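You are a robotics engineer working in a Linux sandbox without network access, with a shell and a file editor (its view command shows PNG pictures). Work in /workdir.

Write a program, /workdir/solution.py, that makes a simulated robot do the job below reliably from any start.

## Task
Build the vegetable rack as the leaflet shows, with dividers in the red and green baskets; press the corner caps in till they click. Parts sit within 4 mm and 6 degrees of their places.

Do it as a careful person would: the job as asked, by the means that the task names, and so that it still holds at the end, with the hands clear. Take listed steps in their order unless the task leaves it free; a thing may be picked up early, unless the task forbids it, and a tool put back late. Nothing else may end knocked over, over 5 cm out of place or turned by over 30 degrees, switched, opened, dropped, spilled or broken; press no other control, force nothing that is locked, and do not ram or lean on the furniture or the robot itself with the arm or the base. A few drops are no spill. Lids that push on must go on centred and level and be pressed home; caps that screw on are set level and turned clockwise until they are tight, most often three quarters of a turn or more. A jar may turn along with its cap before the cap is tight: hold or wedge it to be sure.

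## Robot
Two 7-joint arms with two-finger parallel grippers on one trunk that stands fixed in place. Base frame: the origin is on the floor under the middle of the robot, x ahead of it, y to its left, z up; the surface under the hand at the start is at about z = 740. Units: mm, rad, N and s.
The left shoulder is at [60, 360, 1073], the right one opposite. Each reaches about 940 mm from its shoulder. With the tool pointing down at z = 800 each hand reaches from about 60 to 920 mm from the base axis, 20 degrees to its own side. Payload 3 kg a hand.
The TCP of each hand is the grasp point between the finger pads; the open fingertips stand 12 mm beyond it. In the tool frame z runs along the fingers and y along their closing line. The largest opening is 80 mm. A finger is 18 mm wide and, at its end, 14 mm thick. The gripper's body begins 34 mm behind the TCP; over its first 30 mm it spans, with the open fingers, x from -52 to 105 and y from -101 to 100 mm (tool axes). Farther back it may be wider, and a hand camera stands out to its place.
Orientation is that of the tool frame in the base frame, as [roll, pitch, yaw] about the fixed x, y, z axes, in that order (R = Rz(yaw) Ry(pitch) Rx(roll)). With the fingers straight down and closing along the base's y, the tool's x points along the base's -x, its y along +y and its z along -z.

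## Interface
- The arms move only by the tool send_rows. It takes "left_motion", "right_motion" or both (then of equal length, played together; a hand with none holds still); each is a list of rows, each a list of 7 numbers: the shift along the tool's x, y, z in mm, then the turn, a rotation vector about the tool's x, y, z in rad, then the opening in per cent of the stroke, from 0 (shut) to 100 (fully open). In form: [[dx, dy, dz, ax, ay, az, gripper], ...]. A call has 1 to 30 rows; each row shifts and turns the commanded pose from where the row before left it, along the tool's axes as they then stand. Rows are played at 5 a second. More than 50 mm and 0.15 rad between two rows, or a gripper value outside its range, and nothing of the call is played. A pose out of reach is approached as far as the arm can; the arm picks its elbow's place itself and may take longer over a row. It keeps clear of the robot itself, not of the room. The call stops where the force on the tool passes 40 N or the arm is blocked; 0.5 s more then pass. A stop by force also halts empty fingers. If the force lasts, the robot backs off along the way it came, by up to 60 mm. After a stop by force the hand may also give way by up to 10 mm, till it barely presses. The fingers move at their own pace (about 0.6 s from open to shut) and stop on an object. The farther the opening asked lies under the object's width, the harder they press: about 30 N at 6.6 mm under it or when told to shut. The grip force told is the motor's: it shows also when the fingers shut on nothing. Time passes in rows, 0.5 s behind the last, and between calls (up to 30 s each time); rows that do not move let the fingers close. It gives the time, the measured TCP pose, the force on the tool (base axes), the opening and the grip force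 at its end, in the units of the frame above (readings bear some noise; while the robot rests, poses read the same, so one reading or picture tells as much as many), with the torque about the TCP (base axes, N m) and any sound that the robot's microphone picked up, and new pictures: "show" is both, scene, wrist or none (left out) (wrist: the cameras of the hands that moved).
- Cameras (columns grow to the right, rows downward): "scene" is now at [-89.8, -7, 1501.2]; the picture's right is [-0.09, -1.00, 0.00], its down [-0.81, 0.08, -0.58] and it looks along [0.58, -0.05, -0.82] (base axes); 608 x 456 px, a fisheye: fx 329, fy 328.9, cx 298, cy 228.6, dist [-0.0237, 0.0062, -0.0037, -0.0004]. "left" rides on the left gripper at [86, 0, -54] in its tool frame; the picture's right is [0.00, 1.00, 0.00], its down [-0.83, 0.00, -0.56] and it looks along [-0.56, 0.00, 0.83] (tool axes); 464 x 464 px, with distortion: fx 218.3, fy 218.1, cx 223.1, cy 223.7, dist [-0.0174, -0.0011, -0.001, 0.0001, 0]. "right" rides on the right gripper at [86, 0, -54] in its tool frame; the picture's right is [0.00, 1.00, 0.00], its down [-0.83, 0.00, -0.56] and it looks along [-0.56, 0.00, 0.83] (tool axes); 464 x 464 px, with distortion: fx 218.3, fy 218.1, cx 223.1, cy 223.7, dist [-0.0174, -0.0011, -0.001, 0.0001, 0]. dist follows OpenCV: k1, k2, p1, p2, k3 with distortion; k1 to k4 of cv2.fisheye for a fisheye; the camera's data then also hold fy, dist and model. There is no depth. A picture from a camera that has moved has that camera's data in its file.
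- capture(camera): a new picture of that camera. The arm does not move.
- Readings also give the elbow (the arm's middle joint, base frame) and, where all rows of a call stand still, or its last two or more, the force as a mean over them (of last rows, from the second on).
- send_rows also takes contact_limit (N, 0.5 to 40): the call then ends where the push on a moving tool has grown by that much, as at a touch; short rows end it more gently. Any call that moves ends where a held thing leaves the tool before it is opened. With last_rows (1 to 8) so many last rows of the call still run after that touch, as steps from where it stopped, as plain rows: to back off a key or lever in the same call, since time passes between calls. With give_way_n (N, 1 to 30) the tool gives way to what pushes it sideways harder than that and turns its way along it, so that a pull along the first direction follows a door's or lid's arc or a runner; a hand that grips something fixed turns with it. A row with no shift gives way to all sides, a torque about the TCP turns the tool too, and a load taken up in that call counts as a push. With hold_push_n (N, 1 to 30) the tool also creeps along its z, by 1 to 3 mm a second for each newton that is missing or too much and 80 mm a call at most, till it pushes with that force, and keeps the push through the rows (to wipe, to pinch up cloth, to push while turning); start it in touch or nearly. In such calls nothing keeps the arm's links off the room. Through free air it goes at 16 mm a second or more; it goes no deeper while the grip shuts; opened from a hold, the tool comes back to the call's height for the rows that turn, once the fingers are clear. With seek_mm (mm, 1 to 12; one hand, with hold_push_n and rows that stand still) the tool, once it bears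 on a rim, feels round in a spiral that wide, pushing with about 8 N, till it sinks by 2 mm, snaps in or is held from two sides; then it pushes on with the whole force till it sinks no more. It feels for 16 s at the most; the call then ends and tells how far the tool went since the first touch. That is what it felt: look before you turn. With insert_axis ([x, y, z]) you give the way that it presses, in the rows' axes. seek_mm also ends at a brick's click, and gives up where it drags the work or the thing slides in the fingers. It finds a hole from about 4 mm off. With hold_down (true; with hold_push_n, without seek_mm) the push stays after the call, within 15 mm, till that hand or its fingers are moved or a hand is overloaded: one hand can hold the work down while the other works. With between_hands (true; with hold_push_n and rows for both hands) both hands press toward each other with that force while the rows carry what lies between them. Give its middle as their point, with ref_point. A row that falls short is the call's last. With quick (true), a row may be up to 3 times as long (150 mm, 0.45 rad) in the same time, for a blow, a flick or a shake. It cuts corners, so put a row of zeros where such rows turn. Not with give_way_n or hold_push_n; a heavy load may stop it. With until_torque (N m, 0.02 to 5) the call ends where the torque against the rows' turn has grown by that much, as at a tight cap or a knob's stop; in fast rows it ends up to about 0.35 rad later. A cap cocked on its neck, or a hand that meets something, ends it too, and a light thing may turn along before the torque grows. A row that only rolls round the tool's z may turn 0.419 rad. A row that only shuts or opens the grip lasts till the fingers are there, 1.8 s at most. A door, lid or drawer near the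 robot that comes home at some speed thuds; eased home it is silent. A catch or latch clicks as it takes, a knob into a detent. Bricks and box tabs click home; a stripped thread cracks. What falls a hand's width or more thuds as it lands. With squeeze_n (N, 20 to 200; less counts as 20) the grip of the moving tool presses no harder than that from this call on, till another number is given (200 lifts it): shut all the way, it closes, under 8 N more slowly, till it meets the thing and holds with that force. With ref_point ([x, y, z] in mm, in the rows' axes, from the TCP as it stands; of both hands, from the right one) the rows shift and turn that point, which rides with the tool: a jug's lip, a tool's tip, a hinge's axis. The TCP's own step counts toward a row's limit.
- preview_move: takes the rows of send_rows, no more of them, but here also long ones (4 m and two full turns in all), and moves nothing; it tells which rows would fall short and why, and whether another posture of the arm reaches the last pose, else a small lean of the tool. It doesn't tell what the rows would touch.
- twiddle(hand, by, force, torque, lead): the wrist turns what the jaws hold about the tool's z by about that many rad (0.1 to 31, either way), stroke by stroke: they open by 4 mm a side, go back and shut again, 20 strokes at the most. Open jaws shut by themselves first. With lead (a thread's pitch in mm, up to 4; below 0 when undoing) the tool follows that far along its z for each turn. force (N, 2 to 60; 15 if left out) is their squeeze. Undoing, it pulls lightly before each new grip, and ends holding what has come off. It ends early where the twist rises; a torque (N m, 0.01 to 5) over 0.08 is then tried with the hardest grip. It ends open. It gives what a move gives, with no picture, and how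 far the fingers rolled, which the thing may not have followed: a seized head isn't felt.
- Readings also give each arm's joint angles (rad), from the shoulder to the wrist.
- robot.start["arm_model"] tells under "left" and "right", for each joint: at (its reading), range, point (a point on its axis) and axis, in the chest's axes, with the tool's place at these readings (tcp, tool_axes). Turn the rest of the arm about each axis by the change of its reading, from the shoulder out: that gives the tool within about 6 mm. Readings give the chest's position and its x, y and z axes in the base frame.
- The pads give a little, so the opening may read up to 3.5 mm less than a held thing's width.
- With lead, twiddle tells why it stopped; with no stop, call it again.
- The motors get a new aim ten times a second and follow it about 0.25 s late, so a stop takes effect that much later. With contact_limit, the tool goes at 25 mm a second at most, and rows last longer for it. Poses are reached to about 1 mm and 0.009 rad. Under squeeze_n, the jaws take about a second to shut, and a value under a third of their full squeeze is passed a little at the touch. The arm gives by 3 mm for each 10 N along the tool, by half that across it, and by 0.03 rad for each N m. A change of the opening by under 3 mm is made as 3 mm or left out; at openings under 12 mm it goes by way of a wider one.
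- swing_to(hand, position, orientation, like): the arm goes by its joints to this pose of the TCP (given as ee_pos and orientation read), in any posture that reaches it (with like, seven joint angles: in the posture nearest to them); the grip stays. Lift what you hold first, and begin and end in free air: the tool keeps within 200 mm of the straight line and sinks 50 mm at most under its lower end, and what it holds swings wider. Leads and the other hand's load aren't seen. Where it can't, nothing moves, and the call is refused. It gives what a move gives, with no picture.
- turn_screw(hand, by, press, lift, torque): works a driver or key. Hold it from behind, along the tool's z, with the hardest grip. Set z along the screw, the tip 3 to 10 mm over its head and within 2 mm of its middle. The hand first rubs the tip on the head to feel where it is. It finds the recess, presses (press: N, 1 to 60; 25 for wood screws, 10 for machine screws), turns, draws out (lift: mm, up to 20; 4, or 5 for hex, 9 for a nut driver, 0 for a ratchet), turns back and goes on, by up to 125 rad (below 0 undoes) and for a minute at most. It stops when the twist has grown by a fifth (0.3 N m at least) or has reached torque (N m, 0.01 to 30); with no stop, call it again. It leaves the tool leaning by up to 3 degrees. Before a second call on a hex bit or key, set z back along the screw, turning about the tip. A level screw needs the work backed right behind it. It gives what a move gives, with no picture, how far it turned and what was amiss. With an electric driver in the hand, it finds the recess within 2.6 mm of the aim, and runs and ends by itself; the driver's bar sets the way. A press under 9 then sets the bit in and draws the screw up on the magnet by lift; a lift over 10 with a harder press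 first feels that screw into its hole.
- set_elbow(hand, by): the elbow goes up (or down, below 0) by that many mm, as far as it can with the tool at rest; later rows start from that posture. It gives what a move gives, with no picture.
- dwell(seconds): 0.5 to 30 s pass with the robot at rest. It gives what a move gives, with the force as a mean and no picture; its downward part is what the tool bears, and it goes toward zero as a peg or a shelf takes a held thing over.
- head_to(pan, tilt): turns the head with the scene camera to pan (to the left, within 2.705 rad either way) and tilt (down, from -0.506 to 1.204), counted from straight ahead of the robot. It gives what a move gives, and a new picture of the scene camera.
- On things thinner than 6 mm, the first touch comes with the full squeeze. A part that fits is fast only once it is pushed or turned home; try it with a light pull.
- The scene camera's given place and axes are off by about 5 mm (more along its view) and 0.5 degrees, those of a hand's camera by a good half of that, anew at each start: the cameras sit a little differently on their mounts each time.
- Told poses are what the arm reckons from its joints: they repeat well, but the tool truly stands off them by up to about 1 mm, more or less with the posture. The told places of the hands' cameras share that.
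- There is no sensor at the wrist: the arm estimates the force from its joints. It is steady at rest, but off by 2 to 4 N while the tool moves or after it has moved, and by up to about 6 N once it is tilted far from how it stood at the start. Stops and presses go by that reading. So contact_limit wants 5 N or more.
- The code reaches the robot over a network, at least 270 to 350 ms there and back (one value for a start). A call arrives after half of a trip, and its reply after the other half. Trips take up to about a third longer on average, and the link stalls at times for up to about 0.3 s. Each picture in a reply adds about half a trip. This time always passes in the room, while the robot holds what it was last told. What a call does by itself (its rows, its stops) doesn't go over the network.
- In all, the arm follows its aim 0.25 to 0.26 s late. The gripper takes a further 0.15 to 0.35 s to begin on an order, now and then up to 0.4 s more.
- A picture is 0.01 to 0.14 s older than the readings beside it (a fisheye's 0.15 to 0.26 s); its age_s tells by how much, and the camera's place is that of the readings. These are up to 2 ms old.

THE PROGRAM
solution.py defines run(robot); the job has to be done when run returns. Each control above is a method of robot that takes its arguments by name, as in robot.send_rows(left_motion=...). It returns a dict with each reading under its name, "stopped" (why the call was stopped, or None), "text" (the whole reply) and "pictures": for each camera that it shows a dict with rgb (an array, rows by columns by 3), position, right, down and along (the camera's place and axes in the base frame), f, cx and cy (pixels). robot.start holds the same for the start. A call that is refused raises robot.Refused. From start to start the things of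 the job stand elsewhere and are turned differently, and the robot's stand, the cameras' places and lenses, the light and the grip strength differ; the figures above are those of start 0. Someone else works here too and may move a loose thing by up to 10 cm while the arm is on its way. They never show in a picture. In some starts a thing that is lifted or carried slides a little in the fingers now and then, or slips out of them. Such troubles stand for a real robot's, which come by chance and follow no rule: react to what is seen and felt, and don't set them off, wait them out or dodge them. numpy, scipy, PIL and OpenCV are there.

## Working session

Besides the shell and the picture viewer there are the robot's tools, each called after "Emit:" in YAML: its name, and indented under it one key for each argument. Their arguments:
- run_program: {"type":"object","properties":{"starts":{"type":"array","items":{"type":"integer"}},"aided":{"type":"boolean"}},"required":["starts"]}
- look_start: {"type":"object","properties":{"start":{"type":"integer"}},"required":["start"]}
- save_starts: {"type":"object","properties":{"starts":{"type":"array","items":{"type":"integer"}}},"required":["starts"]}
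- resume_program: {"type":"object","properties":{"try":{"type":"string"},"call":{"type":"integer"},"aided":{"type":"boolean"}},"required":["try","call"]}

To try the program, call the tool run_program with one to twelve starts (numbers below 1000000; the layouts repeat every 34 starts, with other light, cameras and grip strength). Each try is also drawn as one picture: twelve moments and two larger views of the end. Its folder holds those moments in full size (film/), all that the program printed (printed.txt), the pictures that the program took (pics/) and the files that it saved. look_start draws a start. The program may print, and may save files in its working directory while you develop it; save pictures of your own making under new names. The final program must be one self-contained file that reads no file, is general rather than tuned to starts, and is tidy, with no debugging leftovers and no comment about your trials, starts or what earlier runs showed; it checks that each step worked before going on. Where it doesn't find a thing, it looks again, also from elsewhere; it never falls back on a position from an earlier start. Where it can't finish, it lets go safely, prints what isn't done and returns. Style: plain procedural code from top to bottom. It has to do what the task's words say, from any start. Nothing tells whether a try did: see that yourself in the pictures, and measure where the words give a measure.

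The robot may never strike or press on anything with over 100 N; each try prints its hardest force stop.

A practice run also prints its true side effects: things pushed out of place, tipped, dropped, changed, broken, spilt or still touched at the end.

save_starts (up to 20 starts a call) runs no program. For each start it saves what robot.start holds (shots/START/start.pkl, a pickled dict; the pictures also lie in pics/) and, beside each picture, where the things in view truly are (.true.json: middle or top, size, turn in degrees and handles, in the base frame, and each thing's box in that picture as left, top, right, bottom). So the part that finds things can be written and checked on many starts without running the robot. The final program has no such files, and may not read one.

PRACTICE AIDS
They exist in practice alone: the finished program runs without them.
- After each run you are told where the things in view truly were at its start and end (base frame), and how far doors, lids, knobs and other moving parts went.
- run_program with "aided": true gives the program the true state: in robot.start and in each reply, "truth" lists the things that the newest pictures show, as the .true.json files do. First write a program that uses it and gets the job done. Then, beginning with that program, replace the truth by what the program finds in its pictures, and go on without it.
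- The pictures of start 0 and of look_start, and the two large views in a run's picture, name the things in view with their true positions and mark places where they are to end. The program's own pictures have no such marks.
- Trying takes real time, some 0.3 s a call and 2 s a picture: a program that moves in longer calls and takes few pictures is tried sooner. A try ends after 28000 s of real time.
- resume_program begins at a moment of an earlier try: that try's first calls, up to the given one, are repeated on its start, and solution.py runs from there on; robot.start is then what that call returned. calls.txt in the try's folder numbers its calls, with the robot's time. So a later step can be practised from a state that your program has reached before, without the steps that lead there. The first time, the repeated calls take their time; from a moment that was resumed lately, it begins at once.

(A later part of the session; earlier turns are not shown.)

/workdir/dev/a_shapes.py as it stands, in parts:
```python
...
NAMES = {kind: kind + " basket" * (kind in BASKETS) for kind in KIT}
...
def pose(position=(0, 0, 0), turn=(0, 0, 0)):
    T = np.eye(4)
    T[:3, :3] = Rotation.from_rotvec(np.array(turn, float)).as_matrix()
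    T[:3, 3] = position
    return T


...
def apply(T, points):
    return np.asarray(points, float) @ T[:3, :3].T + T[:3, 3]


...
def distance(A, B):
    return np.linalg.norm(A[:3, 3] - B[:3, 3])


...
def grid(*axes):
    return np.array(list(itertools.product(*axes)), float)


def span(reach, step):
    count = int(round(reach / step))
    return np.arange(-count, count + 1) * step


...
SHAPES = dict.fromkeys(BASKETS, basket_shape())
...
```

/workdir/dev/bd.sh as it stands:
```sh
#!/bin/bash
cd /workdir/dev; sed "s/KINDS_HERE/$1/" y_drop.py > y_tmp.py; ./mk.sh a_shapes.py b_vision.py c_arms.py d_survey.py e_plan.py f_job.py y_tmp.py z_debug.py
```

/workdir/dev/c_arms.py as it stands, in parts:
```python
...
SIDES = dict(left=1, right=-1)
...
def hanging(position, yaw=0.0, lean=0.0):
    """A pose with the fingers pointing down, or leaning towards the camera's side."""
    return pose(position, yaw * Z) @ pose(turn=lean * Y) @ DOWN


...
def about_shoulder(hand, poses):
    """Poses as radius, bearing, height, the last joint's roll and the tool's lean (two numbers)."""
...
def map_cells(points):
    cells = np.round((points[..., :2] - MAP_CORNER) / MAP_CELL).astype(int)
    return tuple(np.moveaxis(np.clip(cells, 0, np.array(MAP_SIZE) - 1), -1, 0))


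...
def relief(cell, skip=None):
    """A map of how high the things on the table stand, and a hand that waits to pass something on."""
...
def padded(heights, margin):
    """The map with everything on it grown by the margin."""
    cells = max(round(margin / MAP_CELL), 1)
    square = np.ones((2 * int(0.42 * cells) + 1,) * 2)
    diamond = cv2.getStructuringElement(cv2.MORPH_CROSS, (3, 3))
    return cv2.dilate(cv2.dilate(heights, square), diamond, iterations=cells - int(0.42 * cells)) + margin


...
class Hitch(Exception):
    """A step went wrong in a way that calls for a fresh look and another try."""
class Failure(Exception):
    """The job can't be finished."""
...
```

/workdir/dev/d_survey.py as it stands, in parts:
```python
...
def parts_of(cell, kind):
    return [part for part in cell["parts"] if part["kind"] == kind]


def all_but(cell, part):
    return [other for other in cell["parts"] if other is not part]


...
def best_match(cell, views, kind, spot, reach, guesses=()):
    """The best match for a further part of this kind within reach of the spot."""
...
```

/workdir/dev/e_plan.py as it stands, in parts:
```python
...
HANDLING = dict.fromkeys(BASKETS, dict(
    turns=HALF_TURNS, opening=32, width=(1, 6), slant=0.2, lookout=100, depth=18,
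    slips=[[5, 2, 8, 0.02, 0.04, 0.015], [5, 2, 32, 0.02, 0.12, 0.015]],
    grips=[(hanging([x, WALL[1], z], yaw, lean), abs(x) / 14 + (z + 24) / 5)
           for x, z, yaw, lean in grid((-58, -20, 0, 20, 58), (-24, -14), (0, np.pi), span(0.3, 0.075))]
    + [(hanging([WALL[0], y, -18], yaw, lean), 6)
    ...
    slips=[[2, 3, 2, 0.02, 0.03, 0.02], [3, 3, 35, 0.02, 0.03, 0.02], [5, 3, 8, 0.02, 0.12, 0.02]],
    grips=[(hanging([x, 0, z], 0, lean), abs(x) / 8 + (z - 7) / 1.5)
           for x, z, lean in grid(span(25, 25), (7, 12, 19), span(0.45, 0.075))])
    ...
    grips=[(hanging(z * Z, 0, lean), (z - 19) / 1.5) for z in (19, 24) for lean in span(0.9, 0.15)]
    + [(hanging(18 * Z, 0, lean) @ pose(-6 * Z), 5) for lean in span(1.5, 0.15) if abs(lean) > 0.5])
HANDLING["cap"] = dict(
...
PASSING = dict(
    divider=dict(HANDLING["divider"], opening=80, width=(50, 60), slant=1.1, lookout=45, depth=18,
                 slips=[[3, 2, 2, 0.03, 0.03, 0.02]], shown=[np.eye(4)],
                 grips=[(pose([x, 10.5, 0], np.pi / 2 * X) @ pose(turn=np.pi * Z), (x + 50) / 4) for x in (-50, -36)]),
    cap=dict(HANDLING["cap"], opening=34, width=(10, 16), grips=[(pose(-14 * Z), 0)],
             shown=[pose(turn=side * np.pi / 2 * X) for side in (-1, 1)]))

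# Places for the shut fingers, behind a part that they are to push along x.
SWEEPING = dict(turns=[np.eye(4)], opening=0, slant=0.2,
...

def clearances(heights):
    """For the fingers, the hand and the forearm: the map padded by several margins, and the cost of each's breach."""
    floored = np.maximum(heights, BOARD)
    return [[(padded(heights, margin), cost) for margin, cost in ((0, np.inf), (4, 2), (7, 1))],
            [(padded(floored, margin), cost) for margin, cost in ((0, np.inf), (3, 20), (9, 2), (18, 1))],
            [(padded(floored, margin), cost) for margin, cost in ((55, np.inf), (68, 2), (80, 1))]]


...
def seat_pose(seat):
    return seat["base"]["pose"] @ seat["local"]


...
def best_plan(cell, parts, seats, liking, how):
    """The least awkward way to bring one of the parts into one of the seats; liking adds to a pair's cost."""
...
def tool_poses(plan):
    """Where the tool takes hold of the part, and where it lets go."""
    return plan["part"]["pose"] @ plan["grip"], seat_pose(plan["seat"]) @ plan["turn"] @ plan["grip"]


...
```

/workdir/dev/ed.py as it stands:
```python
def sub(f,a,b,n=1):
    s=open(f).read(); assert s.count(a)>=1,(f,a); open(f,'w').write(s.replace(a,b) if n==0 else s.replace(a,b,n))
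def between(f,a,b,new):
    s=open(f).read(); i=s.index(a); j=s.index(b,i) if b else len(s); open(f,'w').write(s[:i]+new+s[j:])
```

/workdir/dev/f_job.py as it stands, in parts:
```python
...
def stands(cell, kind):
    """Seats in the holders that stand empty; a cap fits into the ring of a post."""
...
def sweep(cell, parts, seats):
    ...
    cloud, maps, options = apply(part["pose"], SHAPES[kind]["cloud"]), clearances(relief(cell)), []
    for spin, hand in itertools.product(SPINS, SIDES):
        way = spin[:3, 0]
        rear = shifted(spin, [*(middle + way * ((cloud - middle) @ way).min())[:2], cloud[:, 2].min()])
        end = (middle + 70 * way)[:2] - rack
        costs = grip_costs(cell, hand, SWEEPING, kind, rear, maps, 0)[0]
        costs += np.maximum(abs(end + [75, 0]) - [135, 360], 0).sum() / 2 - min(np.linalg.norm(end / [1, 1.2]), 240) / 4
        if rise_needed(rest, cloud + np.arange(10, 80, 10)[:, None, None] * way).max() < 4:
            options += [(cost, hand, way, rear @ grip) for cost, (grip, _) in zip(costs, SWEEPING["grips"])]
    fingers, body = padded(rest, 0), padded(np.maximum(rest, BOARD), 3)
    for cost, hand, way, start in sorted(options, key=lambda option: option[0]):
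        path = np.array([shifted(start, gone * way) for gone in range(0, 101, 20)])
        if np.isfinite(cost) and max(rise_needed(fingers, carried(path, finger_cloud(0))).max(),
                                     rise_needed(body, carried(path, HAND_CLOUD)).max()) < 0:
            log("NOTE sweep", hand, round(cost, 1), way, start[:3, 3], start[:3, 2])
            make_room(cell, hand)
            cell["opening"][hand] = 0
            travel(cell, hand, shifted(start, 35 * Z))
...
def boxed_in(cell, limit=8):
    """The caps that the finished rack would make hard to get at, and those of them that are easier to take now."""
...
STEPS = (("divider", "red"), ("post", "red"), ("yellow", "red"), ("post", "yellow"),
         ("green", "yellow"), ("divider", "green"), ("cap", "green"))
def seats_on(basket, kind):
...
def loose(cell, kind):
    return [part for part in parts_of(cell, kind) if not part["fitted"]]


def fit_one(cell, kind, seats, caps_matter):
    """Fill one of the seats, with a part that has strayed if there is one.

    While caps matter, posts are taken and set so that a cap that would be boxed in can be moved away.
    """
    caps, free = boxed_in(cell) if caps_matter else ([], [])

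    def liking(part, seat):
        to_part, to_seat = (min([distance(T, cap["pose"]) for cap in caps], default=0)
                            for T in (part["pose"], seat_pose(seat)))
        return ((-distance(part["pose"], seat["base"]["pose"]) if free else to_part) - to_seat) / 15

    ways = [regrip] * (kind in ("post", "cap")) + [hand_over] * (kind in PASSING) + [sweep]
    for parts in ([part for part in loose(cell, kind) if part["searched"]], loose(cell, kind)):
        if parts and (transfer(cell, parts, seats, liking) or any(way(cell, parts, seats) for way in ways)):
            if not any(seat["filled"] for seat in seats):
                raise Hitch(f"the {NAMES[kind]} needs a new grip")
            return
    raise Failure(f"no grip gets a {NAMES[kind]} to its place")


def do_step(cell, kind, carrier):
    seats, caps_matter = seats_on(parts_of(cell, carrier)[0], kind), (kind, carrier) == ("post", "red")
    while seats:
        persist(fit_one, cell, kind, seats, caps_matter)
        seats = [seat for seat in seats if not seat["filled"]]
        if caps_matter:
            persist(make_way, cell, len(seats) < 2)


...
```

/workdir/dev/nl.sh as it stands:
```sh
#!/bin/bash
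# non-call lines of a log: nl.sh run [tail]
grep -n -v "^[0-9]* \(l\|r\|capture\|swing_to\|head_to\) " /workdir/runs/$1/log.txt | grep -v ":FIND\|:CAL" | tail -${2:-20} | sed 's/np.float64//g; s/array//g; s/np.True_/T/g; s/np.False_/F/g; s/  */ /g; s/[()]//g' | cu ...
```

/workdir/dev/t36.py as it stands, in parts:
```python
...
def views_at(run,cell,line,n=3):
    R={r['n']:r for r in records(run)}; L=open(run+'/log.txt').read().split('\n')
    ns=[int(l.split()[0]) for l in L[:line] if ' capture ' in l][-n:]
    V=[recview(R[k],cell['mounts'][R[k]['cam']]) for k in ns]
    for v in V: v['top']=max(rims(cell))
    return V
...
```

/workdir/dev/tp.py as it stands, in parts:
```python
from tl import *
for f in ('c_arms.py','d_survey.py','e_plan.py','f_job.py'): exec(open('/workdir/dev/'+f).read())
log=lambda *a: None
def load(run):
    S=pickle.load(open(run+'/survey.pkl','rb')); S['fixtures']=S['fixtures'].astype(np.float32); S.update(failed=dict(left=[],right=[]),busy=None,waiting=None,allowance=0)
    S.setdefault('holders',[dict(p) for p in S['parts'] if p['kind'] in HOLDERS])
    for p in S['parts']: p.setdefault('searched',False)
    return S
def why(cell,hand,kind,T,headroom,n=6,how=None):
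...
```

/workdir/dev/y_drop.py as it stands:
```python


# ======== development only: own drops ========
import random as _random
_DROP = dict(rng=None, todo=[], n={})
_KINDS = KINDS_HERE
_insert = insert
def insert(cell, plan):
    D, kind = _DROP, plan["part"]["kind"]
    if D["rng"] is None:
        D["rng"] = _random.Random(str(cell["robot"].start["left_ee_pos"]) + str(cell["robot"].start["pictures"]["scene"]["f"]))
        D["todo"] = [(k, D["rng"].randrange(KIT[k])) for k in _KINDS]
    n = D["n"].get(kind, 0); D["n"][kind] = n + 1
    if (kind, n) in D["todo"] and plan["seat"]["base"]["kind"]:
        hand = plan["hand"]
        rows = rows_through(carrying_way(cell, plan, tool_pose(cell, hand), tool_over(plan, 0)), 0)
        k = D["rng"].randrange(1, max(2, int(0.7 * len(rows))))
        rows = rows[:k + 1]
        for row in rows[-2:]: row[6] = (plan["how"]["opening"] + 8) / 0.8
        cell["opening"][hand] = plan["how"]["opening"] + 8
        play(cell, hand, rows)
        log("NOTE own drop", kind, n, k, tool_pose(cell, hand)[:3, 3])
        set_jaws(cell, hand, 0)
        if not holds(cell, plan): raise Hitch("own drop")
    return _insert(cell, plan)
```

```bash
cd /workdir/dev; python3 sm.py 019 | cut -c1-230 | grep -v "FIND\|DOWN post (0, 0) False\|PREVIEW" | sed 's/np.float64//g;s/array//g'; ./nl.sh 019_start168 300 260 | awk -F: '$1>105'
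```

```text
019_start114 cpu 191.696461635 real 880.5355665683746 {'CAL': 0.91, 'PRE': 0.61, 'HELD': 0.61, 'RACK': 0.84, 'HOME': 0.82}
   151: HELD post 0.88 [ 0.05 -0.62 20.45] [0. 0.04 0. ] | err [ 0.74 -0.59 -0.45] tilt 2/1
   187: NOTE missed 1.84402183903138 8.3
   188: HITCH the yellow basket wasn't gripped
   198: NOTE rack 0.76 [-0.94 1.33 -0.11] 
   206: NOTE search yellow [668.44 246.91 752. ] [((0.78), ([665.42, 216.14, 802.28]), (1.0), np.True_), ((0.56), ([665.83, 180.08, 802.4 ]), (1.0),
   207: NOTE found yellow 0.78 [665.42 216.14 802.28] 1.0 | err [0.4 0.14 0.28] tilt 0/0
   335: HELD divider 0.91 [ 2.05 0.24 -3.52] [-0. 0. 0.] | err [-0.88 -0.85 3.44] tilt 1/1
   339: DOWN divider (0, 0) True 3.8
019_start116 cpu 185.861288807 real 903.3490648269653 {'CAL': 0.87, 'PRE': 0.03, 'HELD': 0.78, 'RACK': 0.86, 'HOME': 0.69}
   307: HELD divider 0.94 [ 3.66 0.27 -4.15] [-0. 0.01 -0. ] | err [-1.26 0.38 3.54] tilt 0/0
   315: DOWN divider (0, 0) True 3.7
   365: PRE cap 0.03 [1.13 0.11 0.02] | err [-24.88 -14.14 0.64] tilt 0/0
   366: HITCH the cap wasn't seen where it had been
   376: NOTE rack 0.77 [ 0.94 -0.86 -0.16] | err [ 0.21 0.43 -0.16] tilt 0/0
   383: NOTE search cap [339.99 275.75 752. ] [((0.82), ([366.49, 289.87, 764.26]), (1.0), np.True_), ((0.79), ([365.82, 290.03, 764.35]), (1.0), np
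   384: NOTE found cap 0.82 [366.49 289.87 764.26] 1.0 | err [ 0.49 -0.13 0.76] tilt 0/0
019_start117 cpu 193.295653352 real 895.8017656803131 {'CAL': 0.82, 'PRE': 0.72, 'HELD': 0.74, 'RACK': 0.81, 'HOME': 0.68}
   65: NOTE search cap [776.82 126.25 752. ] [((0.81), ([770.12, 120.7 , 751.98]), (1.0), np.True_), ((0.77), ([770.14, 120.95, 762.34]), (-1.0), n
   66: NOTE found cap 0.81 [770.12 120.7 751.98] 1.0 | err [ 0.12 -0.29 0.48] tilt 0/0
019_start118 cpu 181.441724761 real 901.1742634773254 {'CAL': 0.9, 'PRE': 0.67, 'HELD': 0.78, 'RACK': 0.84, 'HOME': 0.76}
   64: NOTE search cap [ 247.84 -175.04 752. ] [((0.76), ([ 247.89, -174.94, 752.58]), (-0.0), np.True_), ((0.65), ([ 249.31, -175.98, 749.35]), (-
   65: NOTE found cap 0.76 [ 247.89 -174.94 752.58] -0.0 | err [ -9.6 -495.83 -0.42] tilt 90/0
   329: HOME cap 0.93 [ 1.05 0.46 -4.61] [-0. -0. 0.] | err [ 64.61 -435.71 261.88] tilt 0/0
019_start122 cpu 179.830846958 real 873.3559634685516 {'CAL': 0.84, 'PRE': 0.77, 'HELD': 0.77, 'RACK': 0.79, 'HOME': 0.74}
   65: NOTE search cap [305.86 337.44 752. ] [((0.77), ([306.08, 337.31, 750.71]), (0.47), np.True_), ((0.74), ([306.18, 337.49, 749.55]), (0.45), 
   66: NOTE found cap 0.77 [306.08 337.31 750.71] 0.47 | err [-0.24 -0.7 0.41] tilt 62/62
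   351: HELD cap 0.9 [ 2.66 -0.15 -3.29] [ 0. -0.04 -0. ] | err [-1.71 -0.34 -0.91] tilt 2/1
019_start133 cpu 183.418761843 real 889.4895052909851 {'CAL': 0.84, 'PRE': 0.71, 'HELD': 0.66, 'RACK': 0.88, 'HOME': 0.73}
   65: NOTE search cap [619.11 248.11 752. ] [((0.79), ([618.96, 244.2 , 752.15]), (1.0), np.True_), ((0.76), ([618.78, 243.86, 763.09]), (-1.0), n
   66: NOTE found cap 0.79 [618.96 244.2 752.15] 1.0 | err [-0.04 0.2 0.65] tilt 0/0
019_start139 cpu 173.077465092 real 906.2422201633453 {'CAL': 0.78, 'PRE': 0.58, 'HELD': 0.59, 'RACK': 0.84, 'HOME': 0.75}
   223: PRE post 0.58 [0.65 0.09 0.03] | err [0.82 0.52 0.05] tilt 0/0
   228: HELD post 0.59 [-0.41 0.41 -0.35] [ 0. -0. -0.] | err [ 0.85 0.21 -1.11] tilt 0/0
   279: NOTE missed 0.8679465914870317 10.3
   280: HITCH the divider wasn't gripped
   289: NOTE rack 0.75 [ 0.14 -0.16 -0.1 ] | err [-0.23 0.25 -0.11] tilt 0/0
   296: NOTE search divider [651.8 95.38 752. ] [((0.96), ([650.35, 95.47, 779.89]), (1.0), np.True_), ((0.91), ([650.88, 95.55, 779.23]), (-1.0), n
   297: NOTE found divider 0.96 [650.35 95.47 779.89] 1.0 | err [ 0.35 0.47 -0.11] tilt 0/0
019_start168 cpu 159.584678178 real 644.3036060333252 {'CAL': 0.91, 'PRE': 0.27, 'HELD': 0.87, 'RACK': 0.92, 'HOME': 0.87}
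   101: 64 l 13 t 187.7 [457.2, -63.1, 922.8] [3.14, ] stopped in row 4 (left hand): the held thing left the tool; the commanded pose is now the measured one
   102: HITCH the left arm stopped: stopped in row 4 (left hand): the held thing left the tool; the commanded pose is now the measured one
   111: NOTE rack 0.84 [ 0.06 -0.5 0.34] 
   119: NOTE search post [457.27 -63.22 752. ] [((0.92), ([ 401.06, -116.98, 763.15]), (0.0), np.True_), ((0.88), ([ 401.06, -116.94, 763.25]), (-0.
   126: NOTE search post [ 401.06 -116.98 763.15] [((0.87), ([ 401.33, -116.62, 763.33]), (-0.0), np.True_), ((0.83), ([ 400.96, -116.69, 763.89]), 
   127: NOTE found post 0.87 [ 401.33 -116.62 763.33] -0.0 | err [-0.67 -1.62 0.33] tilt 90/90
   154: PRE post 0.27 [-9.37 0.83 0.02] | err [-5.35 -3.3 0.1 ] tilt 0/9
   155: HITCH the post wasn't seen where it had been
   163: NOTE rack 0.84 [-0.08 -0.26 0.3 ] 
   171: NOTE search post [364.02 -81.13 752. ] [((0.76), ([358.8 , -78.54, 800.5 ]), (-0.99), np.True_), ((0.76), ([358.85, -78.59, 800.27]), (0.99)
   172: NOTE found post 0.76 [358.8 -78.54 800.5 ] -0.99 | err [-1.2 -1.54 0.5 ] tilt 9/9
   180: 126 l 13 t 360.9 [360.4, -73.6, 921.4] [3.054, ] stopped in row 4 (left hand): the held thing left the tool; the commanded pose is now the measured one
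   181: HITCH the left arm stopped: stopped in row 4 (left hand): the held thing left the tool; the commanded pose is now the measured one
   182: 127 l 1 t 362.5 [360.4, -73.5, 921.4] [3.053, ] heard: thud
111:NOTE rack 0.84 [ 0.06 -0.5 0.34] 
119:NOTE search post [457.27 -63.22 752. ] [0.92, [ 401.06, -116.98, 763.15], 0.0, T, 0.88, [ 401.06, -116.94, 763.25], -0.0, T, 0.88, [ 401.09, -116.92, 763.31], -0.0, T]
126:NOTE search post [ 401.06 -116.98 763.15] [0.87, [ 401.33, -116.62, 763.33], -0.0, T, 0.83, [ 400.96, -116.69, 763.89], 0.0, T, 0.83, [ 400.91, -116.71, 763.97], 0.0, T]
127:NOTE found post 0.87 [ 401.33 -116.62 763.33] -0.0 | err [-0.67 -1.62 0.33] tilt 90/90
128:PLAN post left inf [ 401.33 -116.62 763.33] [627.87 -34.57 840. ] [ 1.18 -0.62 0.25 -1.75 -0.89 0.16] [ 0. 0. 19.]
129:PLAN post left inf [ 401.33 -116.62 763.33] [433.91 -80.82 800.07] [ 1.18 -0.62 0.25 -2.27 -0.69 0.58] [ 0. 0. 19.]
130:PLAN post left -3.4 [ 434.26 -145.47 800.02] [627.94 171.43 840. ] [-0.38 0. 0. -0.47 -0. 0. ] [ 0. 0. 19.]
135:PRE post 0.88 [ 0.35 -0.65 0.04] | err [-0.39 -1.11 0.06] tilt 0/0
140:HELD post 0.87 [-0.34 0.01 -0.38] [0.01 0.01 0. ] | err [-0.17 -1.57 0.48] tilt 1/0
141:RACK red 0.94 [ 0.01 0.18 -0.05] 0.0 
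144:DOWN post 0, 0 True 0.5
148:HOME post 0.87 [ 0.03 -0.14 0.36] [ 0. 0. -0.] | err [ 0.05 -1.49 0.36] tilt 0/0
149:PLAN post left inf [ 401.33 -116.62 763.33] [627.88 -34.39 840. ] [ 1.18 -0.62 0.25 -1.75 -0.89 0.16] [ 0. 0. 19.]
150:PLAN post left inf [ 401.33 -116.62 763.33] [433.91 -80.82 800.07] [ 1.18 -0.62 0.25 -2.27 -0.69 0.58] [ 0. 0. 19.]
151:PLAN post left -0.7 [364.02 -81.13 800.08] [511.95 171.65 840. ] [-0.34 0. -0. -0.39 -0. 0. ] [ 0. 0. 19.]
154:PRE post 0.27 [-9.37 0.83 0.02] | err [-5.35 -3.3 0.1 ] tilt 0/9
155:HITCH the post wasn't seen where it had been
163:NOTE rack 0.84 [-0.08 -0.26 0.3 ] 
171:NOTE search post [364.02 -81.13 752. ] [0.76, [358.8 , -78.54, 800.5 ], -0.99, T, 0.76, [358.85, -78.59, 800.27], 0.99, T, 0.75, [358.88, -78.61, 800.49], -0.99, T]
172:NOTE found post 0.76 [358.8 -78.54 800.5 ] -0.99 | err [-1.2 -1.54 0.5 ] tilt 9/9
173:PLAN post left -0.2 [358.8 -78.54 800.5 ] [511.91 171.42 840. ] [-0.06 0.07 -0.13 -0.39 -0. 0. ] [ 0. 0. -19.]
177:PRE post 0.79 [0.25 0.14 0.01] | err [-0.95 -1.41 0.51] tilt 9/9
181:HITCH the left arm stopped: stopped in row 4 left hand: the held thing left the tool; the commanded pose is now the measured one
190:NOTE rack 0.84 [-0.17 0.04 0.1 ] 
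198:NOTE search post [363.02 -74.76 752. ] [0.32, [462.38, -12.1 , 775.05], 0.0, T, 0.31, [386.98, 57.37, 750.98], -0.0, T, 0.22, [ 249.07, -195.26, 774.17], 0.87, F]
206:NOTE search post [379.66 68.41 752. ] [0.27, [261.11, 25.6 , 796.36], -1.0, T, 0.26, [252.16, 35.78, 772.69], -0.15, F, 0.25, [256.02, 53.86, 787.97], 1.0, T]
214:NOTE search post [ 379.66 -221.59 752. ] [0.29, [ 268.93, -146.84, 793.33], -0.97, T, 0.28, [ 274.06, -140.55, 788.01], 1.0, T, 0.26, [ 274.71, -386.38, 774.97], -0.0, F]
222:NOTE search post [589.66 68.41 752. ] [0.33, [765.59, 222.91, 753.58], 0.06, T, 0.31, [761.73, 223.13, 757.48], 0.14, T, 0.31, [748.36, 219.69, 764.65], -0.35, T]
230:NOTE search post [ 589.66 -221.59 752. ] [0.24, [714.75, -86.72, 874.53], 0.49, F, 0.18, [706.75, -91.09, 877.25], 0.41, F, 0.16, [710.45, -93.03, 880.15], 0.39, F]
238:NOTE search post [379.66 358.41 752. ] [0.33, [527.15, 337.62, 888.06], -0.4, F, 0.25, [427.2 , 402.8 , 929.89], -0.45, F, 0.24, [438.31, 386.58, 929.48], 0.42, F]
245:NOTE search post [589.66 358.41 752. ] [0.37, [749.22, 241.76, 763.11], -0.0, T, 0.36, [751.14, 230.06, 765.21], 0.11, T, 0.34, [707.88, 449.56, 769.59], -0.62, T]
248:cpu 159.584678178 real 644.3036060333252
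```

View /workdir/runs/019_start168/film.png

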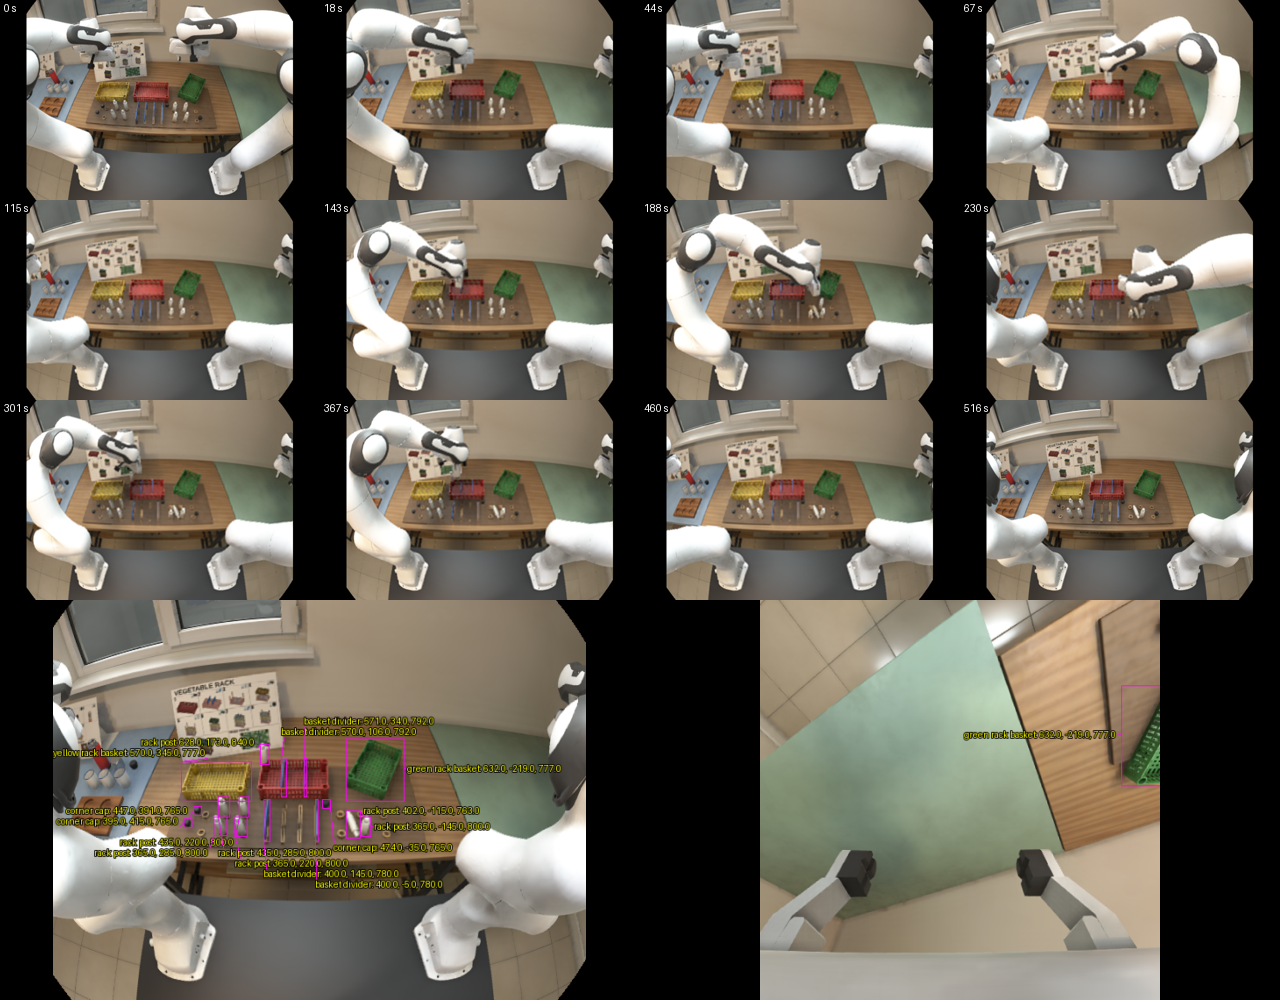

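```bash
cd /workdir/dev; sed -n 177,189p ../runs/019_start114/log.txt | cut -c1-210; python3 t33.py 019_start114 118 yellow 2>&1 | tail -8; sed -n 270,281p ../runs/019_start139/log.txt | cut -c1-210;  sed -n 298,306p ../runs/019_start139/log.txt | cut -c1-210; cat t33.py
```

```text
121 l 1  t 304.3 [729.0, 73.0, 859.0] [3.138, 0.007, 2.354] F [-1.0, -1.0, -0.4] w 44.1 q [ 0.27  0.81  0.18  1.43 -0.17  0.91 -0.29]
122 l 2  t 305.5 [728.8, 72.9, 908.2] [3.138, 0.007, 2.354] F [0.3, -1.1, -0.1] w 44.1 q [ 0.26  0.73  0.19  1.42 -0.15  0.99 -0.3 ]
123 capture left taken
HOME post 0.9 [ 0.27 -0.01  0.43] [0. 0. 0.] | err [-0.56 -0.08  0.43] tilt 0/0
PLAN yellow left 3.5 [669.29 244.97 802.6 ] [669.97 -30.02 920.  ] [-1.36  0.   -0.   -0.95 -0.   -0.  ] [  0.   66.2 -24. ]
126 l 11  t 312.7 [603.5, 244.6, 878.9] [3.134, 0.006, 1.572] F [-1.2, 1.3, 2.3] w 32.1 q [-0.12  0.33  0.32  2.21 -0.17  0.62 -1.24]
127 capture left taken
PRE yellow 0.83 [ 0.62  0.48 -0.49] | err [-0.12  0.48  0.11] tilt 0/0
128 l 21 9 t 318.4 [602.2, 246.4, 777.8] [-3.136, -0.005, 1.576] F [-0.4, 0.7, 0.3] w 32.1 q [-0.05  0.56  0.23  2.17 -0.29  0.45 -1.15]
129 l 1  t 319.8 [602.2, 246.5, 778.0] [-3.14, -0.003, 1.578] F [-1.1, 1.4, 0.7] w 8.3 q [-0.05  0.56  0.23  2.17 -0.29  0.45 -1.15]
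NOTE missed 1.84402183903138 8.3
HITCH the yellow basket wasn't gripped
130 l 1  t 321.2 [602.2, 246.4, 777.9] [-3.131, -0.004, 1.576] F [-0.1, 1.8, -0.1] w 32.2 q [-0.05  0.56  0.23  2.16 -0.29  0.46 -1.16]
118 [('yellow', [670.0, 245.0, 777.0], -90.0, 0)]
134 [('yellow', [665.0, 216.0, 777.0], -89.0, 0)]
153 [('yellow', [669.0, -29.0, 959.0], -90.0, 0)]
158 [('yellow', [670.0, -30.0, 895.0], -90.0, 0)]
171 [('yellow', [669.0, -30.0, 895.0], -90.0, 0)]
185 [('yellow', [670.0, -30.0, 895.0], -90.0, 0)]
211 [('yellow', [669.0, -30.0, 895.0], -90.0, 0)]
253 [('yellow', [670.0, -30.0, 895.0], -90.0, 0)]
HOME green 0.88 [-0.09 -0.87  0.13] [ 0.  0. -0.] | err [0.49 0.36 0.13] tilt 0/0
PLAN divider left 10.9 [650.27  95.36 779.96] [ 820.49   55.77 1012.  ] [ 0.42  0.15 -0.34  0.39  0.14 -0.35] [0. 0. 7.]
196 r 30  t 552.9 [371.7, -660.3, 1145.5] [3.133, 0.01, 2.772] F [1.5, -0.6, 0.5] w 31.9 q [-1.71 -0.59  0.78  2.27  0.43  1.33 -0.76]
197 r 2  t 554.3 [329.0, -668.3, 1151.5] [3.14, -0.002, 2.639] F [1.7, 0.9, -0.3] w 31.9 q [-1.75 -0.66  0.72  2.32  0.42  1.37 -0.73]
200 l 25  t 561.1 [649.0, 94.4, 851.2] [-3.142, 0.375, 3.14] F [0.9, -1.3, 1.3] w 23.9 q [ 0.31  0.53  0.08  2.05 -0.69  0.28  1.01]
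201 capture left taken
PRE divider 0.95 [ 0.88  0.6  -0.29] | err [ 1.15  0.96 -0.32] tilt 0/0
202 l 14 9 t 565.6 [651.9, 95.9, 786.7] [-3.14, 0.375, 3.14] F [1.2, -2.0, 1.9] w 23.9 q [ 0.39  0.68 -0.02  1.98 -0.75  0.17  1.1 ]
203 l 1  t 567.0 [651.8, 95.4, 786.5] [-3.138, 0.375, 3.142] F [1.1, -3.6, 2.0] w 10.3 q [ 0.39  0.68 -0.02  1.98 -0.75  0.17  1.1 ]
NOTE missed 0.8679465914870317 10.3
HITCH the divider wasn't gripped
204 l 1  t 568.4 [651.8, 96.5, 786.5] [-3.138, 0.375, 3.142] F [1.4, -2.1, 1.7] w 24.3 q [ 0.39  0.68 -0.02  1.98 -0.75  0.17  1.1 ]
PLAN divider left 12.3 [650.35  95.47 779.89] [ 820.72   55.61 1012.  ] [ 0.44  0.1  -0.2   0.39  0.09 -0.21] [-25.   0.   7.]
220 l 6  t 599.8 [626.1, 95.3, 851.0] [-3.138, 0.222, 3.14] F [1.6, -0.7, 0.2] w 23.9 q [ 0.24  0.5   0.19  2.07 -0.44  0.41  0.78]
221 capture left taken
PRE divider 0.95 [ 0.26  0.7  -0.15] | err [ 0.62  1.17 -0.26] tilt 0/0
222 l 14 9 t 604.1 [625.6, 96.0, 786.2] [3.138, 0.227, 3.14] F [0.7, 0.1, 0.2] w 23.9 q [ 0.31  0.64  0.1   2.03 -0.51  0.3   0.86]
223 l 1  t 605.6 [625.6, 95.5, 786.5] [3.14, 0.227, 3.14] F [0.7, -2.3, 0.9] w 3.4 q [ 0.31  0.64  0.1   2.03 -0.51  0.3   0.86]
224 l 17  t 610.0 [795.2, 55.9, 1092.5] [3.138, 0.227, 3.14] F [-0.2, -0.5, 1.1] w 3.4 q [ 0.28  0.76  0.23  0.96 -0.27  1.24  0.5 ]
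225 capture left taken
HELD divider 0.82 [-0.11  0.7  -0.05] [0. 0. 0.] | err [0.31 0.6  0.63] tilt 0/0
from tp import *
import sys
run='/workdir/runs/'+sys.argv[1]; R=records(run); last={}
for r in R:
    if r['n']<int(sys.argv[2]): continue
    s=[(t['name'][:6],t['centre'],t['yaw'],t['tilt']) for t in r['truth'] if any(k in t['name'] for k in sys.argv[3:])]
    if s!=last: print(r['n'],s)
    last=s
```

```bash
cd /workdir/dev; python3 - <<'E'
from ed import *
sub('e_plan.py','grips=[(hanging([x, 0, z], 0, lean), abs(x) / 8 + (z - 7) / 1.5)','grips=[(hanging([x, 0, z + 7 * abs(lean)], 0, lean), abs(x) / 8 + (z - 7) / 1.5)')
E
cat > t46.py <<'E'
from t36 import *
cell=load('/workdir/runs/019_start168'); red=parts_of(cell,'red')[0]
V=views_at('/workdir/runs/019_start168',cell,126)
posts=sorted(parts_of(cell,'post'),key=lambda p:np.linalg.norm(p['pose'][:2,3]-[435,-80]))
P=posts[0]; cell['parts']=all_but(cell,P)
T,q=best_match(cell,V,'post',np.array([401,-117,763.]),50); P['pose']=T; cell['parts'].append(P); print(T.round(2))
seats=seats_on(red,'post')
def rep():
    p=best_plan(cell,[P],seats,no_liking,HANDLING['post']); s=best_plan(cell,[P],stands(cell,'post'),no_liking,HANDLING['post']) if stands(cell,'post') else dict(cost=None); print(p['cost'],s['cost'])
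rep()
for o in [o for o in posts[1:] if o['pose'][1,3]<0]:
    cell['parts']=all_but(cell,o); print('without',o['pose'][:2,3]); rep()
for h in SIDES: why(cell,h,'post',T,55,3)
E
python3 t46.py | cut -c1-200
```

```text
NOTE search post [ 401. -117.  763.] [((0.86), ([ 401.37, -116.62,  763.05]), (-0.0), True_), ((0.83), ([ 400.95, -116.7 ,  763.91]), (0.0), True_), ((0.83), ([ 400.91, -116.71,  763.97]), (0.0), True
[[  -0.     -0.26    0.97  401.37]
 [  -0.      0.97    0.26 -116.62]
 [  -1.     -0.     -0.    763.05]
 [   0.      0.      0.      1.  ]]
inf inf
without [ 434.26 -145.47]
inf inf
without [364.02 -81.13]
inf inf
without [ 364.3  -145.68]
inf inf
left True turn 36 grip 26 roll -1.90 lean [ 0.07 -0.02] strain/floor/fing/hand/arm [-214.4   -3.4   12.6  -29.5 -110.8]
left True turn 24 grip 39 roll 1.24 lean [ 0.07 -0.02] strain/floor/fing/hand/arm [-214.4   -3.4   12.6  -29.5 -110.8]
left True turn 36 grip 27 roll -1.90 lean [ 0.21 -0.07] strain/floor/fing/hand/arm [-221.2   -2.2   13.8  -29.1 -141. ]
right True turn 36 grip 26 roll -2.77 lean [-0.03 -0.07] strain/floor/fing/hand/arm [ -80.5   -3.4   12.6  -29.5 -145.8]
right True turn 24 grip 39 roll 0.37 lean [-0.03 -0.07] strain/floor/fing/hand/arm [ -80.5   -3.4   12.6  -29.5 -145.8]
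right True turn 24 grip 38 roll 0.37 lean [-0.08 -0.21] strain/floor/fing/hand/arm [ -56.7   -2.2   13.8  -29.1 -146.6]
```

```bash
cd /workdir/dev; python3 - <<'E'
from ed import *
sub('e_plan.py','''    + [(hanging(18 * Z, 0, lean) @ pose(-6 * Z), 5) for lean in span(1.5, 0.15) if abs(lean) > 0.5])''',
'''    + [(hanging(z * Z, 0, lean) @ pose(-6 * Z), 9 - z / 4.5)
       for z, lean in grid((18, 9, 0), span(1.5, 0.15)) if abs(lean) > 1 - z / 36])''')
between('f_job.py','def fit_one','def do_step','''def fit_one(cell, kind, seats, caps_matter):
    """Fill one of the seats, with a part that has strayed if there is a way to.

    Parts are taken from beside a stray or a cap that would be boxed in, and set far from it, till it can be got at.
    """
    caps, free = boxed_in(cell) if caps_matter else ([], [])
    strays = [part for part in loose(cell, kind) if part["searched"]]

    def liking(part, seat):
        hemmed_in = caps if part["searched"] else caps + strays
        to_part, to_seat = (min([distance(T, other["pose"]) for other in hemmed_in], default=0)
                            for T in (part["pose"], seat_pose(seat)))
        return ((-distance(part["pose"], seat["base"]["pose"]) if free else to_part) - to_seat) / 15

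    ways = [regrip] * (kind in ("post", "cap")) + [hand_over] * (kind in PASSING) + [sweep]
    for parts in (strays, loose(cell, kind)):
        if parts and (transfer(cell, parts, seats, liking) or any(way(cell, parts, seats) for way in ways)):
            if not any(seat["filled"] for seat in seats):
                raise Hitch(f"the {NAMES[kind]} needs a new grip")
            return
    raise Failure(f"no grip gets a {NAMES[kind]} to its place")


''')
E
python3 t46.py | cut -c1-200 | sed -n 6,13p
cat > t47.py <<'E'
# offline: random lying posts / flat dividers -> does the job get planned to the end?
from tp import *
import sys,tp
class Swept(Exception): pass
def transfer(cell,parts,seats,liking=no_liking):
    if not(parts and seats): return False
    k=parts[0]['kind']; how=HANDLING[k]; p=best_plan(cell,parts,seats,liking,how); h=p['hand']; cell['busy']=h
    if not np.isfinite(p['cost']): print('.',end=''); return False
    c=p['cost']-liking(p['part'],p['seat']); a=about_shoulder(h,np.array(tool_poses(p)))
    if p['part']['searched']: print(f" *{h[0]}{c:.0f}"+('R' if p['seat']['base']['kind'] is None else '')+f"/{np.hypot(*a[0,4:]):.1f}/{np.hypot(*a[1,4:]):.1f}",end='')
    else: print(' '+k[0],end='')
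    p['part']['pose']=seat_pose(p['seat'])@p['turn'];p['part']['fitted']=p['seat']['filled']=p['seat']['base']['kind'] is not None
    if p['part']['searched'] and p['part']['fitted']: raise Swept
    return True
tp.transfer=transfer
def make_room(*a): print(' SWEEP',end=''); raise Swept
tp.make_room=make_room; tp.log=lambda *a:0
rng=np.random.default_rng(int(sys.argv[2]))
for trial in range(int(sys.argv[3])):
    cell=load(sys.argv[1]); red=parts_of(cell,'red')[0]
    ds=sorted(parts_of(cell,'divider'),key=lambda p:abs(p['pose'][1,3]-red['pose'][1,3]))
    for d,s in zip(ds,seats_on(red,'divider')): d['pose']=seat_pose(s); d['fitted']=True
    P=parts_of(cell,'post')[rng.integers(8)]; h=padded(relief(cell,P),0)
    while True:
        T=pose([*(P['pose'][:2,3]+rng.normal(size=2)*55),763],rng.uniform(0,np.pi)*Z)@pose(turn=np.pi/2*Y)
        if h[map_cells(apply(T,SHAPES['post']['cloud']))].max()<755: break
    P['pose']=T; P['searched']=True; print((T[:2,3]-red['pose'][:2,3]).round(),T[:2,2].round(1),end=' ')
    try:
        for kind,carrier in STEPS[1:4]: do_step(cell,kind,carrier)
    except Swept: pass
    except Failure: print(' FAIL',end='')
    print(flush=True)
E
(timeout 500 python3 t47.py ../runs/019_start168 1 14 > o1.txt 2>&1 & timeout 500 python3 t47.py ../runs/019_start117 2 14 > o2.txt 2>&1; wait); grep -v Trying o1.txt o2.txt -h | cut -c1-150; grep -c Trying o1.txt o2.txt
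```

```text
inf inf
without [ 434.26 -145.47]
inf inf
without [364.02 -81.13]
inf inf
without [ 364.3  -145.68]
29.349715953692385 29.576659583778074
left True turn 36 grip 50 roll -1.93 lean [ 0.07 -0.02] strain/floor/fing/hand/arm [-208.8   -3.4   -8.7  -28.6 -110.6]
[ -90. -131.] [-1.   0.2] .. p.. p.. p.. p y.. p.. p.. p.... FAIL
[-133.  271.] [-1.   0.1]  *r24/0.5/1.1
[-122.  267.] [-0.4  0.9] .. p.. p.. p *l78/0.1/1.5
[ -98. -243.] [0.1 1. ] .. SWEEP
[-266. -139.] [0.8 0.6]  *l23/0.5/1.0
[-167.  144.] [0.4 0.9] .. p.. p.. p.. p y.. p.. p.. p.... FAIL
[-248. -145.] [0.4 0.9] .. SWEEP
[-108. -185.] [1.  0.1] .. p *r51/0.2/1.3
[-212. -279.] [0.9 0.5]  *l25/0.5/1.0
[-150.  257.] [0.6 0.8]  *l76/0.1/1.5
[-246. -126.] [1.  0.1]  *r24/0.5/1.0
[-212.  258.] [1.  0.3] .. SWEEP
[-293. -115.] [-0.5  0.9]  *r23/0.5/1.1
[-289.  250.] [0.2 1. ]  *r30/0.2/1.4
[-299.   67.] [0.8 0.6]  *l21/0.5/1.0
[-121.  249.] [-0.9  0.5] .. p *l14R/0.0/0.0.. p.. p.. p y.. SWEEP
[ -68. -145.] [-1.   0.1] .. p *l10R/0.0/0.0.. p *r52/0.2/1.3
[ -69. -146.] [-1.   0.2] .. p *l10R/0.0/0.0.. p.. p.. p y.. p.. p.. p.... FAIL
[-273.  101.] [-0.6  0.8]  *r22/0.5/1.0
[-164.  194.] [-0.1  1. ] .. p *l14R/0.0/0.0.. p.. p.. p y *l30/0.2/1.3
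[-249. -139.] [0.1 1. ]  *l29/0.4/1.2
[-254.  245.] [-0.4  0.9]  *r23/0.5/1.0
[-282. -126.] [0.1 1. ]  *r27/0.4/1.2
[-120.  191.] [0.9 0.5] .. p *l14R/0.0/0.0.. p.. p.. p y.. SWEEP
[-123. -270.] [0.9 0.5] .. SWEEP
[-118. -245.] [0.5 0.9] .. p *l12R/0.1/0.1.. p.. SWEEP
o1.txt:0
o2.txt:0
```

```bash
cd /workdir/dev; python3 - <<'E'
from ed import *
between('e_plan.py','# Places for the shut fingers','def clearances','''# Places for the shut fingers, behind a part that they are to push along x: low, or high enough to pass over a ring.
SWEEPING = dict(turns=[np.eye(4)], opening=0, slant=0.2,
                grips=[(hanging([-gap, 0, z + 9 * abs(np.sin(lean))], yaw, lean) @ pose(-12 * Z), z)
                       for gap, z, yaw, lean in grid((15, 21, 32), (1.5, 17), span(np.pi, np.pi / 2)[1:], span(0.6, 0.15))])


''')
sub('f_job.py','''            options += [(cost, hand, way, rear @ grip) for cost, (grip, _) in zip(costs, SWEEPING["grips"])]
''','''            options += [(cost + z, hand, way, rear @ grip) for cost, (grip, z) in zip(costs, SWEEPING["grips"])
                        if z < np.ptp(cloud[:, 2])]
''')
E
(timeout 550 python3 t47.py ../runs/019_start168 1 8 > o1.txt 2>&1 & timeout 550 python3 t47.py ../runs/019_start117 2 8 > o2.txt 2>&1; wait); grep -v Trying o1.txt o2.txt -h | cut -c1-150
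```

```text
[ -90. -131.] [-1.   0.2] .. SWEEP
[-133.  271.] [-1.   0.1]  *r24/0.5/1.1
[-122.  267.] [-0.4  0.9] .. p.. p.. p *l78/0.1/1.5
[ -98. -243.] [0.1 1. ] .. SWEEP
[-266. -139.] [0.8 0.6]  *l23/0.5/1.0
[-167.  144.] [0.4 0.9] .. p.. p.. p.. p y.. p.. p.. p.... FAIL
[-248. -145.] [0.4 0.9] .. SWEEP
[-108. -185.] [1.  0.1] .. p *r51/0.2/1.3
[-299.   67.] [0.8 0.6]  *l21/0.5/1.0
[-121.  249.] [-0.9  0.5] .. p *l14R/0.0/0.0.. p.. SWEEP
[ -68. -145.] [-1.   0.1] .. p *l10R/0.0/0.0.. p *r52/0.2/1.3
[ -69. -146.] [-1.   0.2] .. p *l10R/0.0/0.0.. p.. SWEEP
[-273.  101.] [-0.6  0.8]  *r22/0.5/1.0
[-164.  194.] [-0.1  1. ] .. p *l14R/0.0/0.0.. p.. p.. SWEEP
[-249. -139.] [0.1 1. ]  *l29/0.4/1.2
[-254.  245.] [-0.4  0.9]  *r23/0.5/1.0
```

```bash
cd /workdir/dev; python3 - <<'E'
from ed import *
sub('y_drop.py','''        rows = rows[:k + 1]''','''        if D["rng"].random() < 0.7: k = D["rng"].randrange(3, 6)
        rows = rows[:k + 1]''')
sub('y_drop.py','''        for row in rows[-2:]: row[6]''','''        for row in rows[-3:]: row[6]''')
E
./bd.sh '["post","post","post"]'
```

```text
built
```

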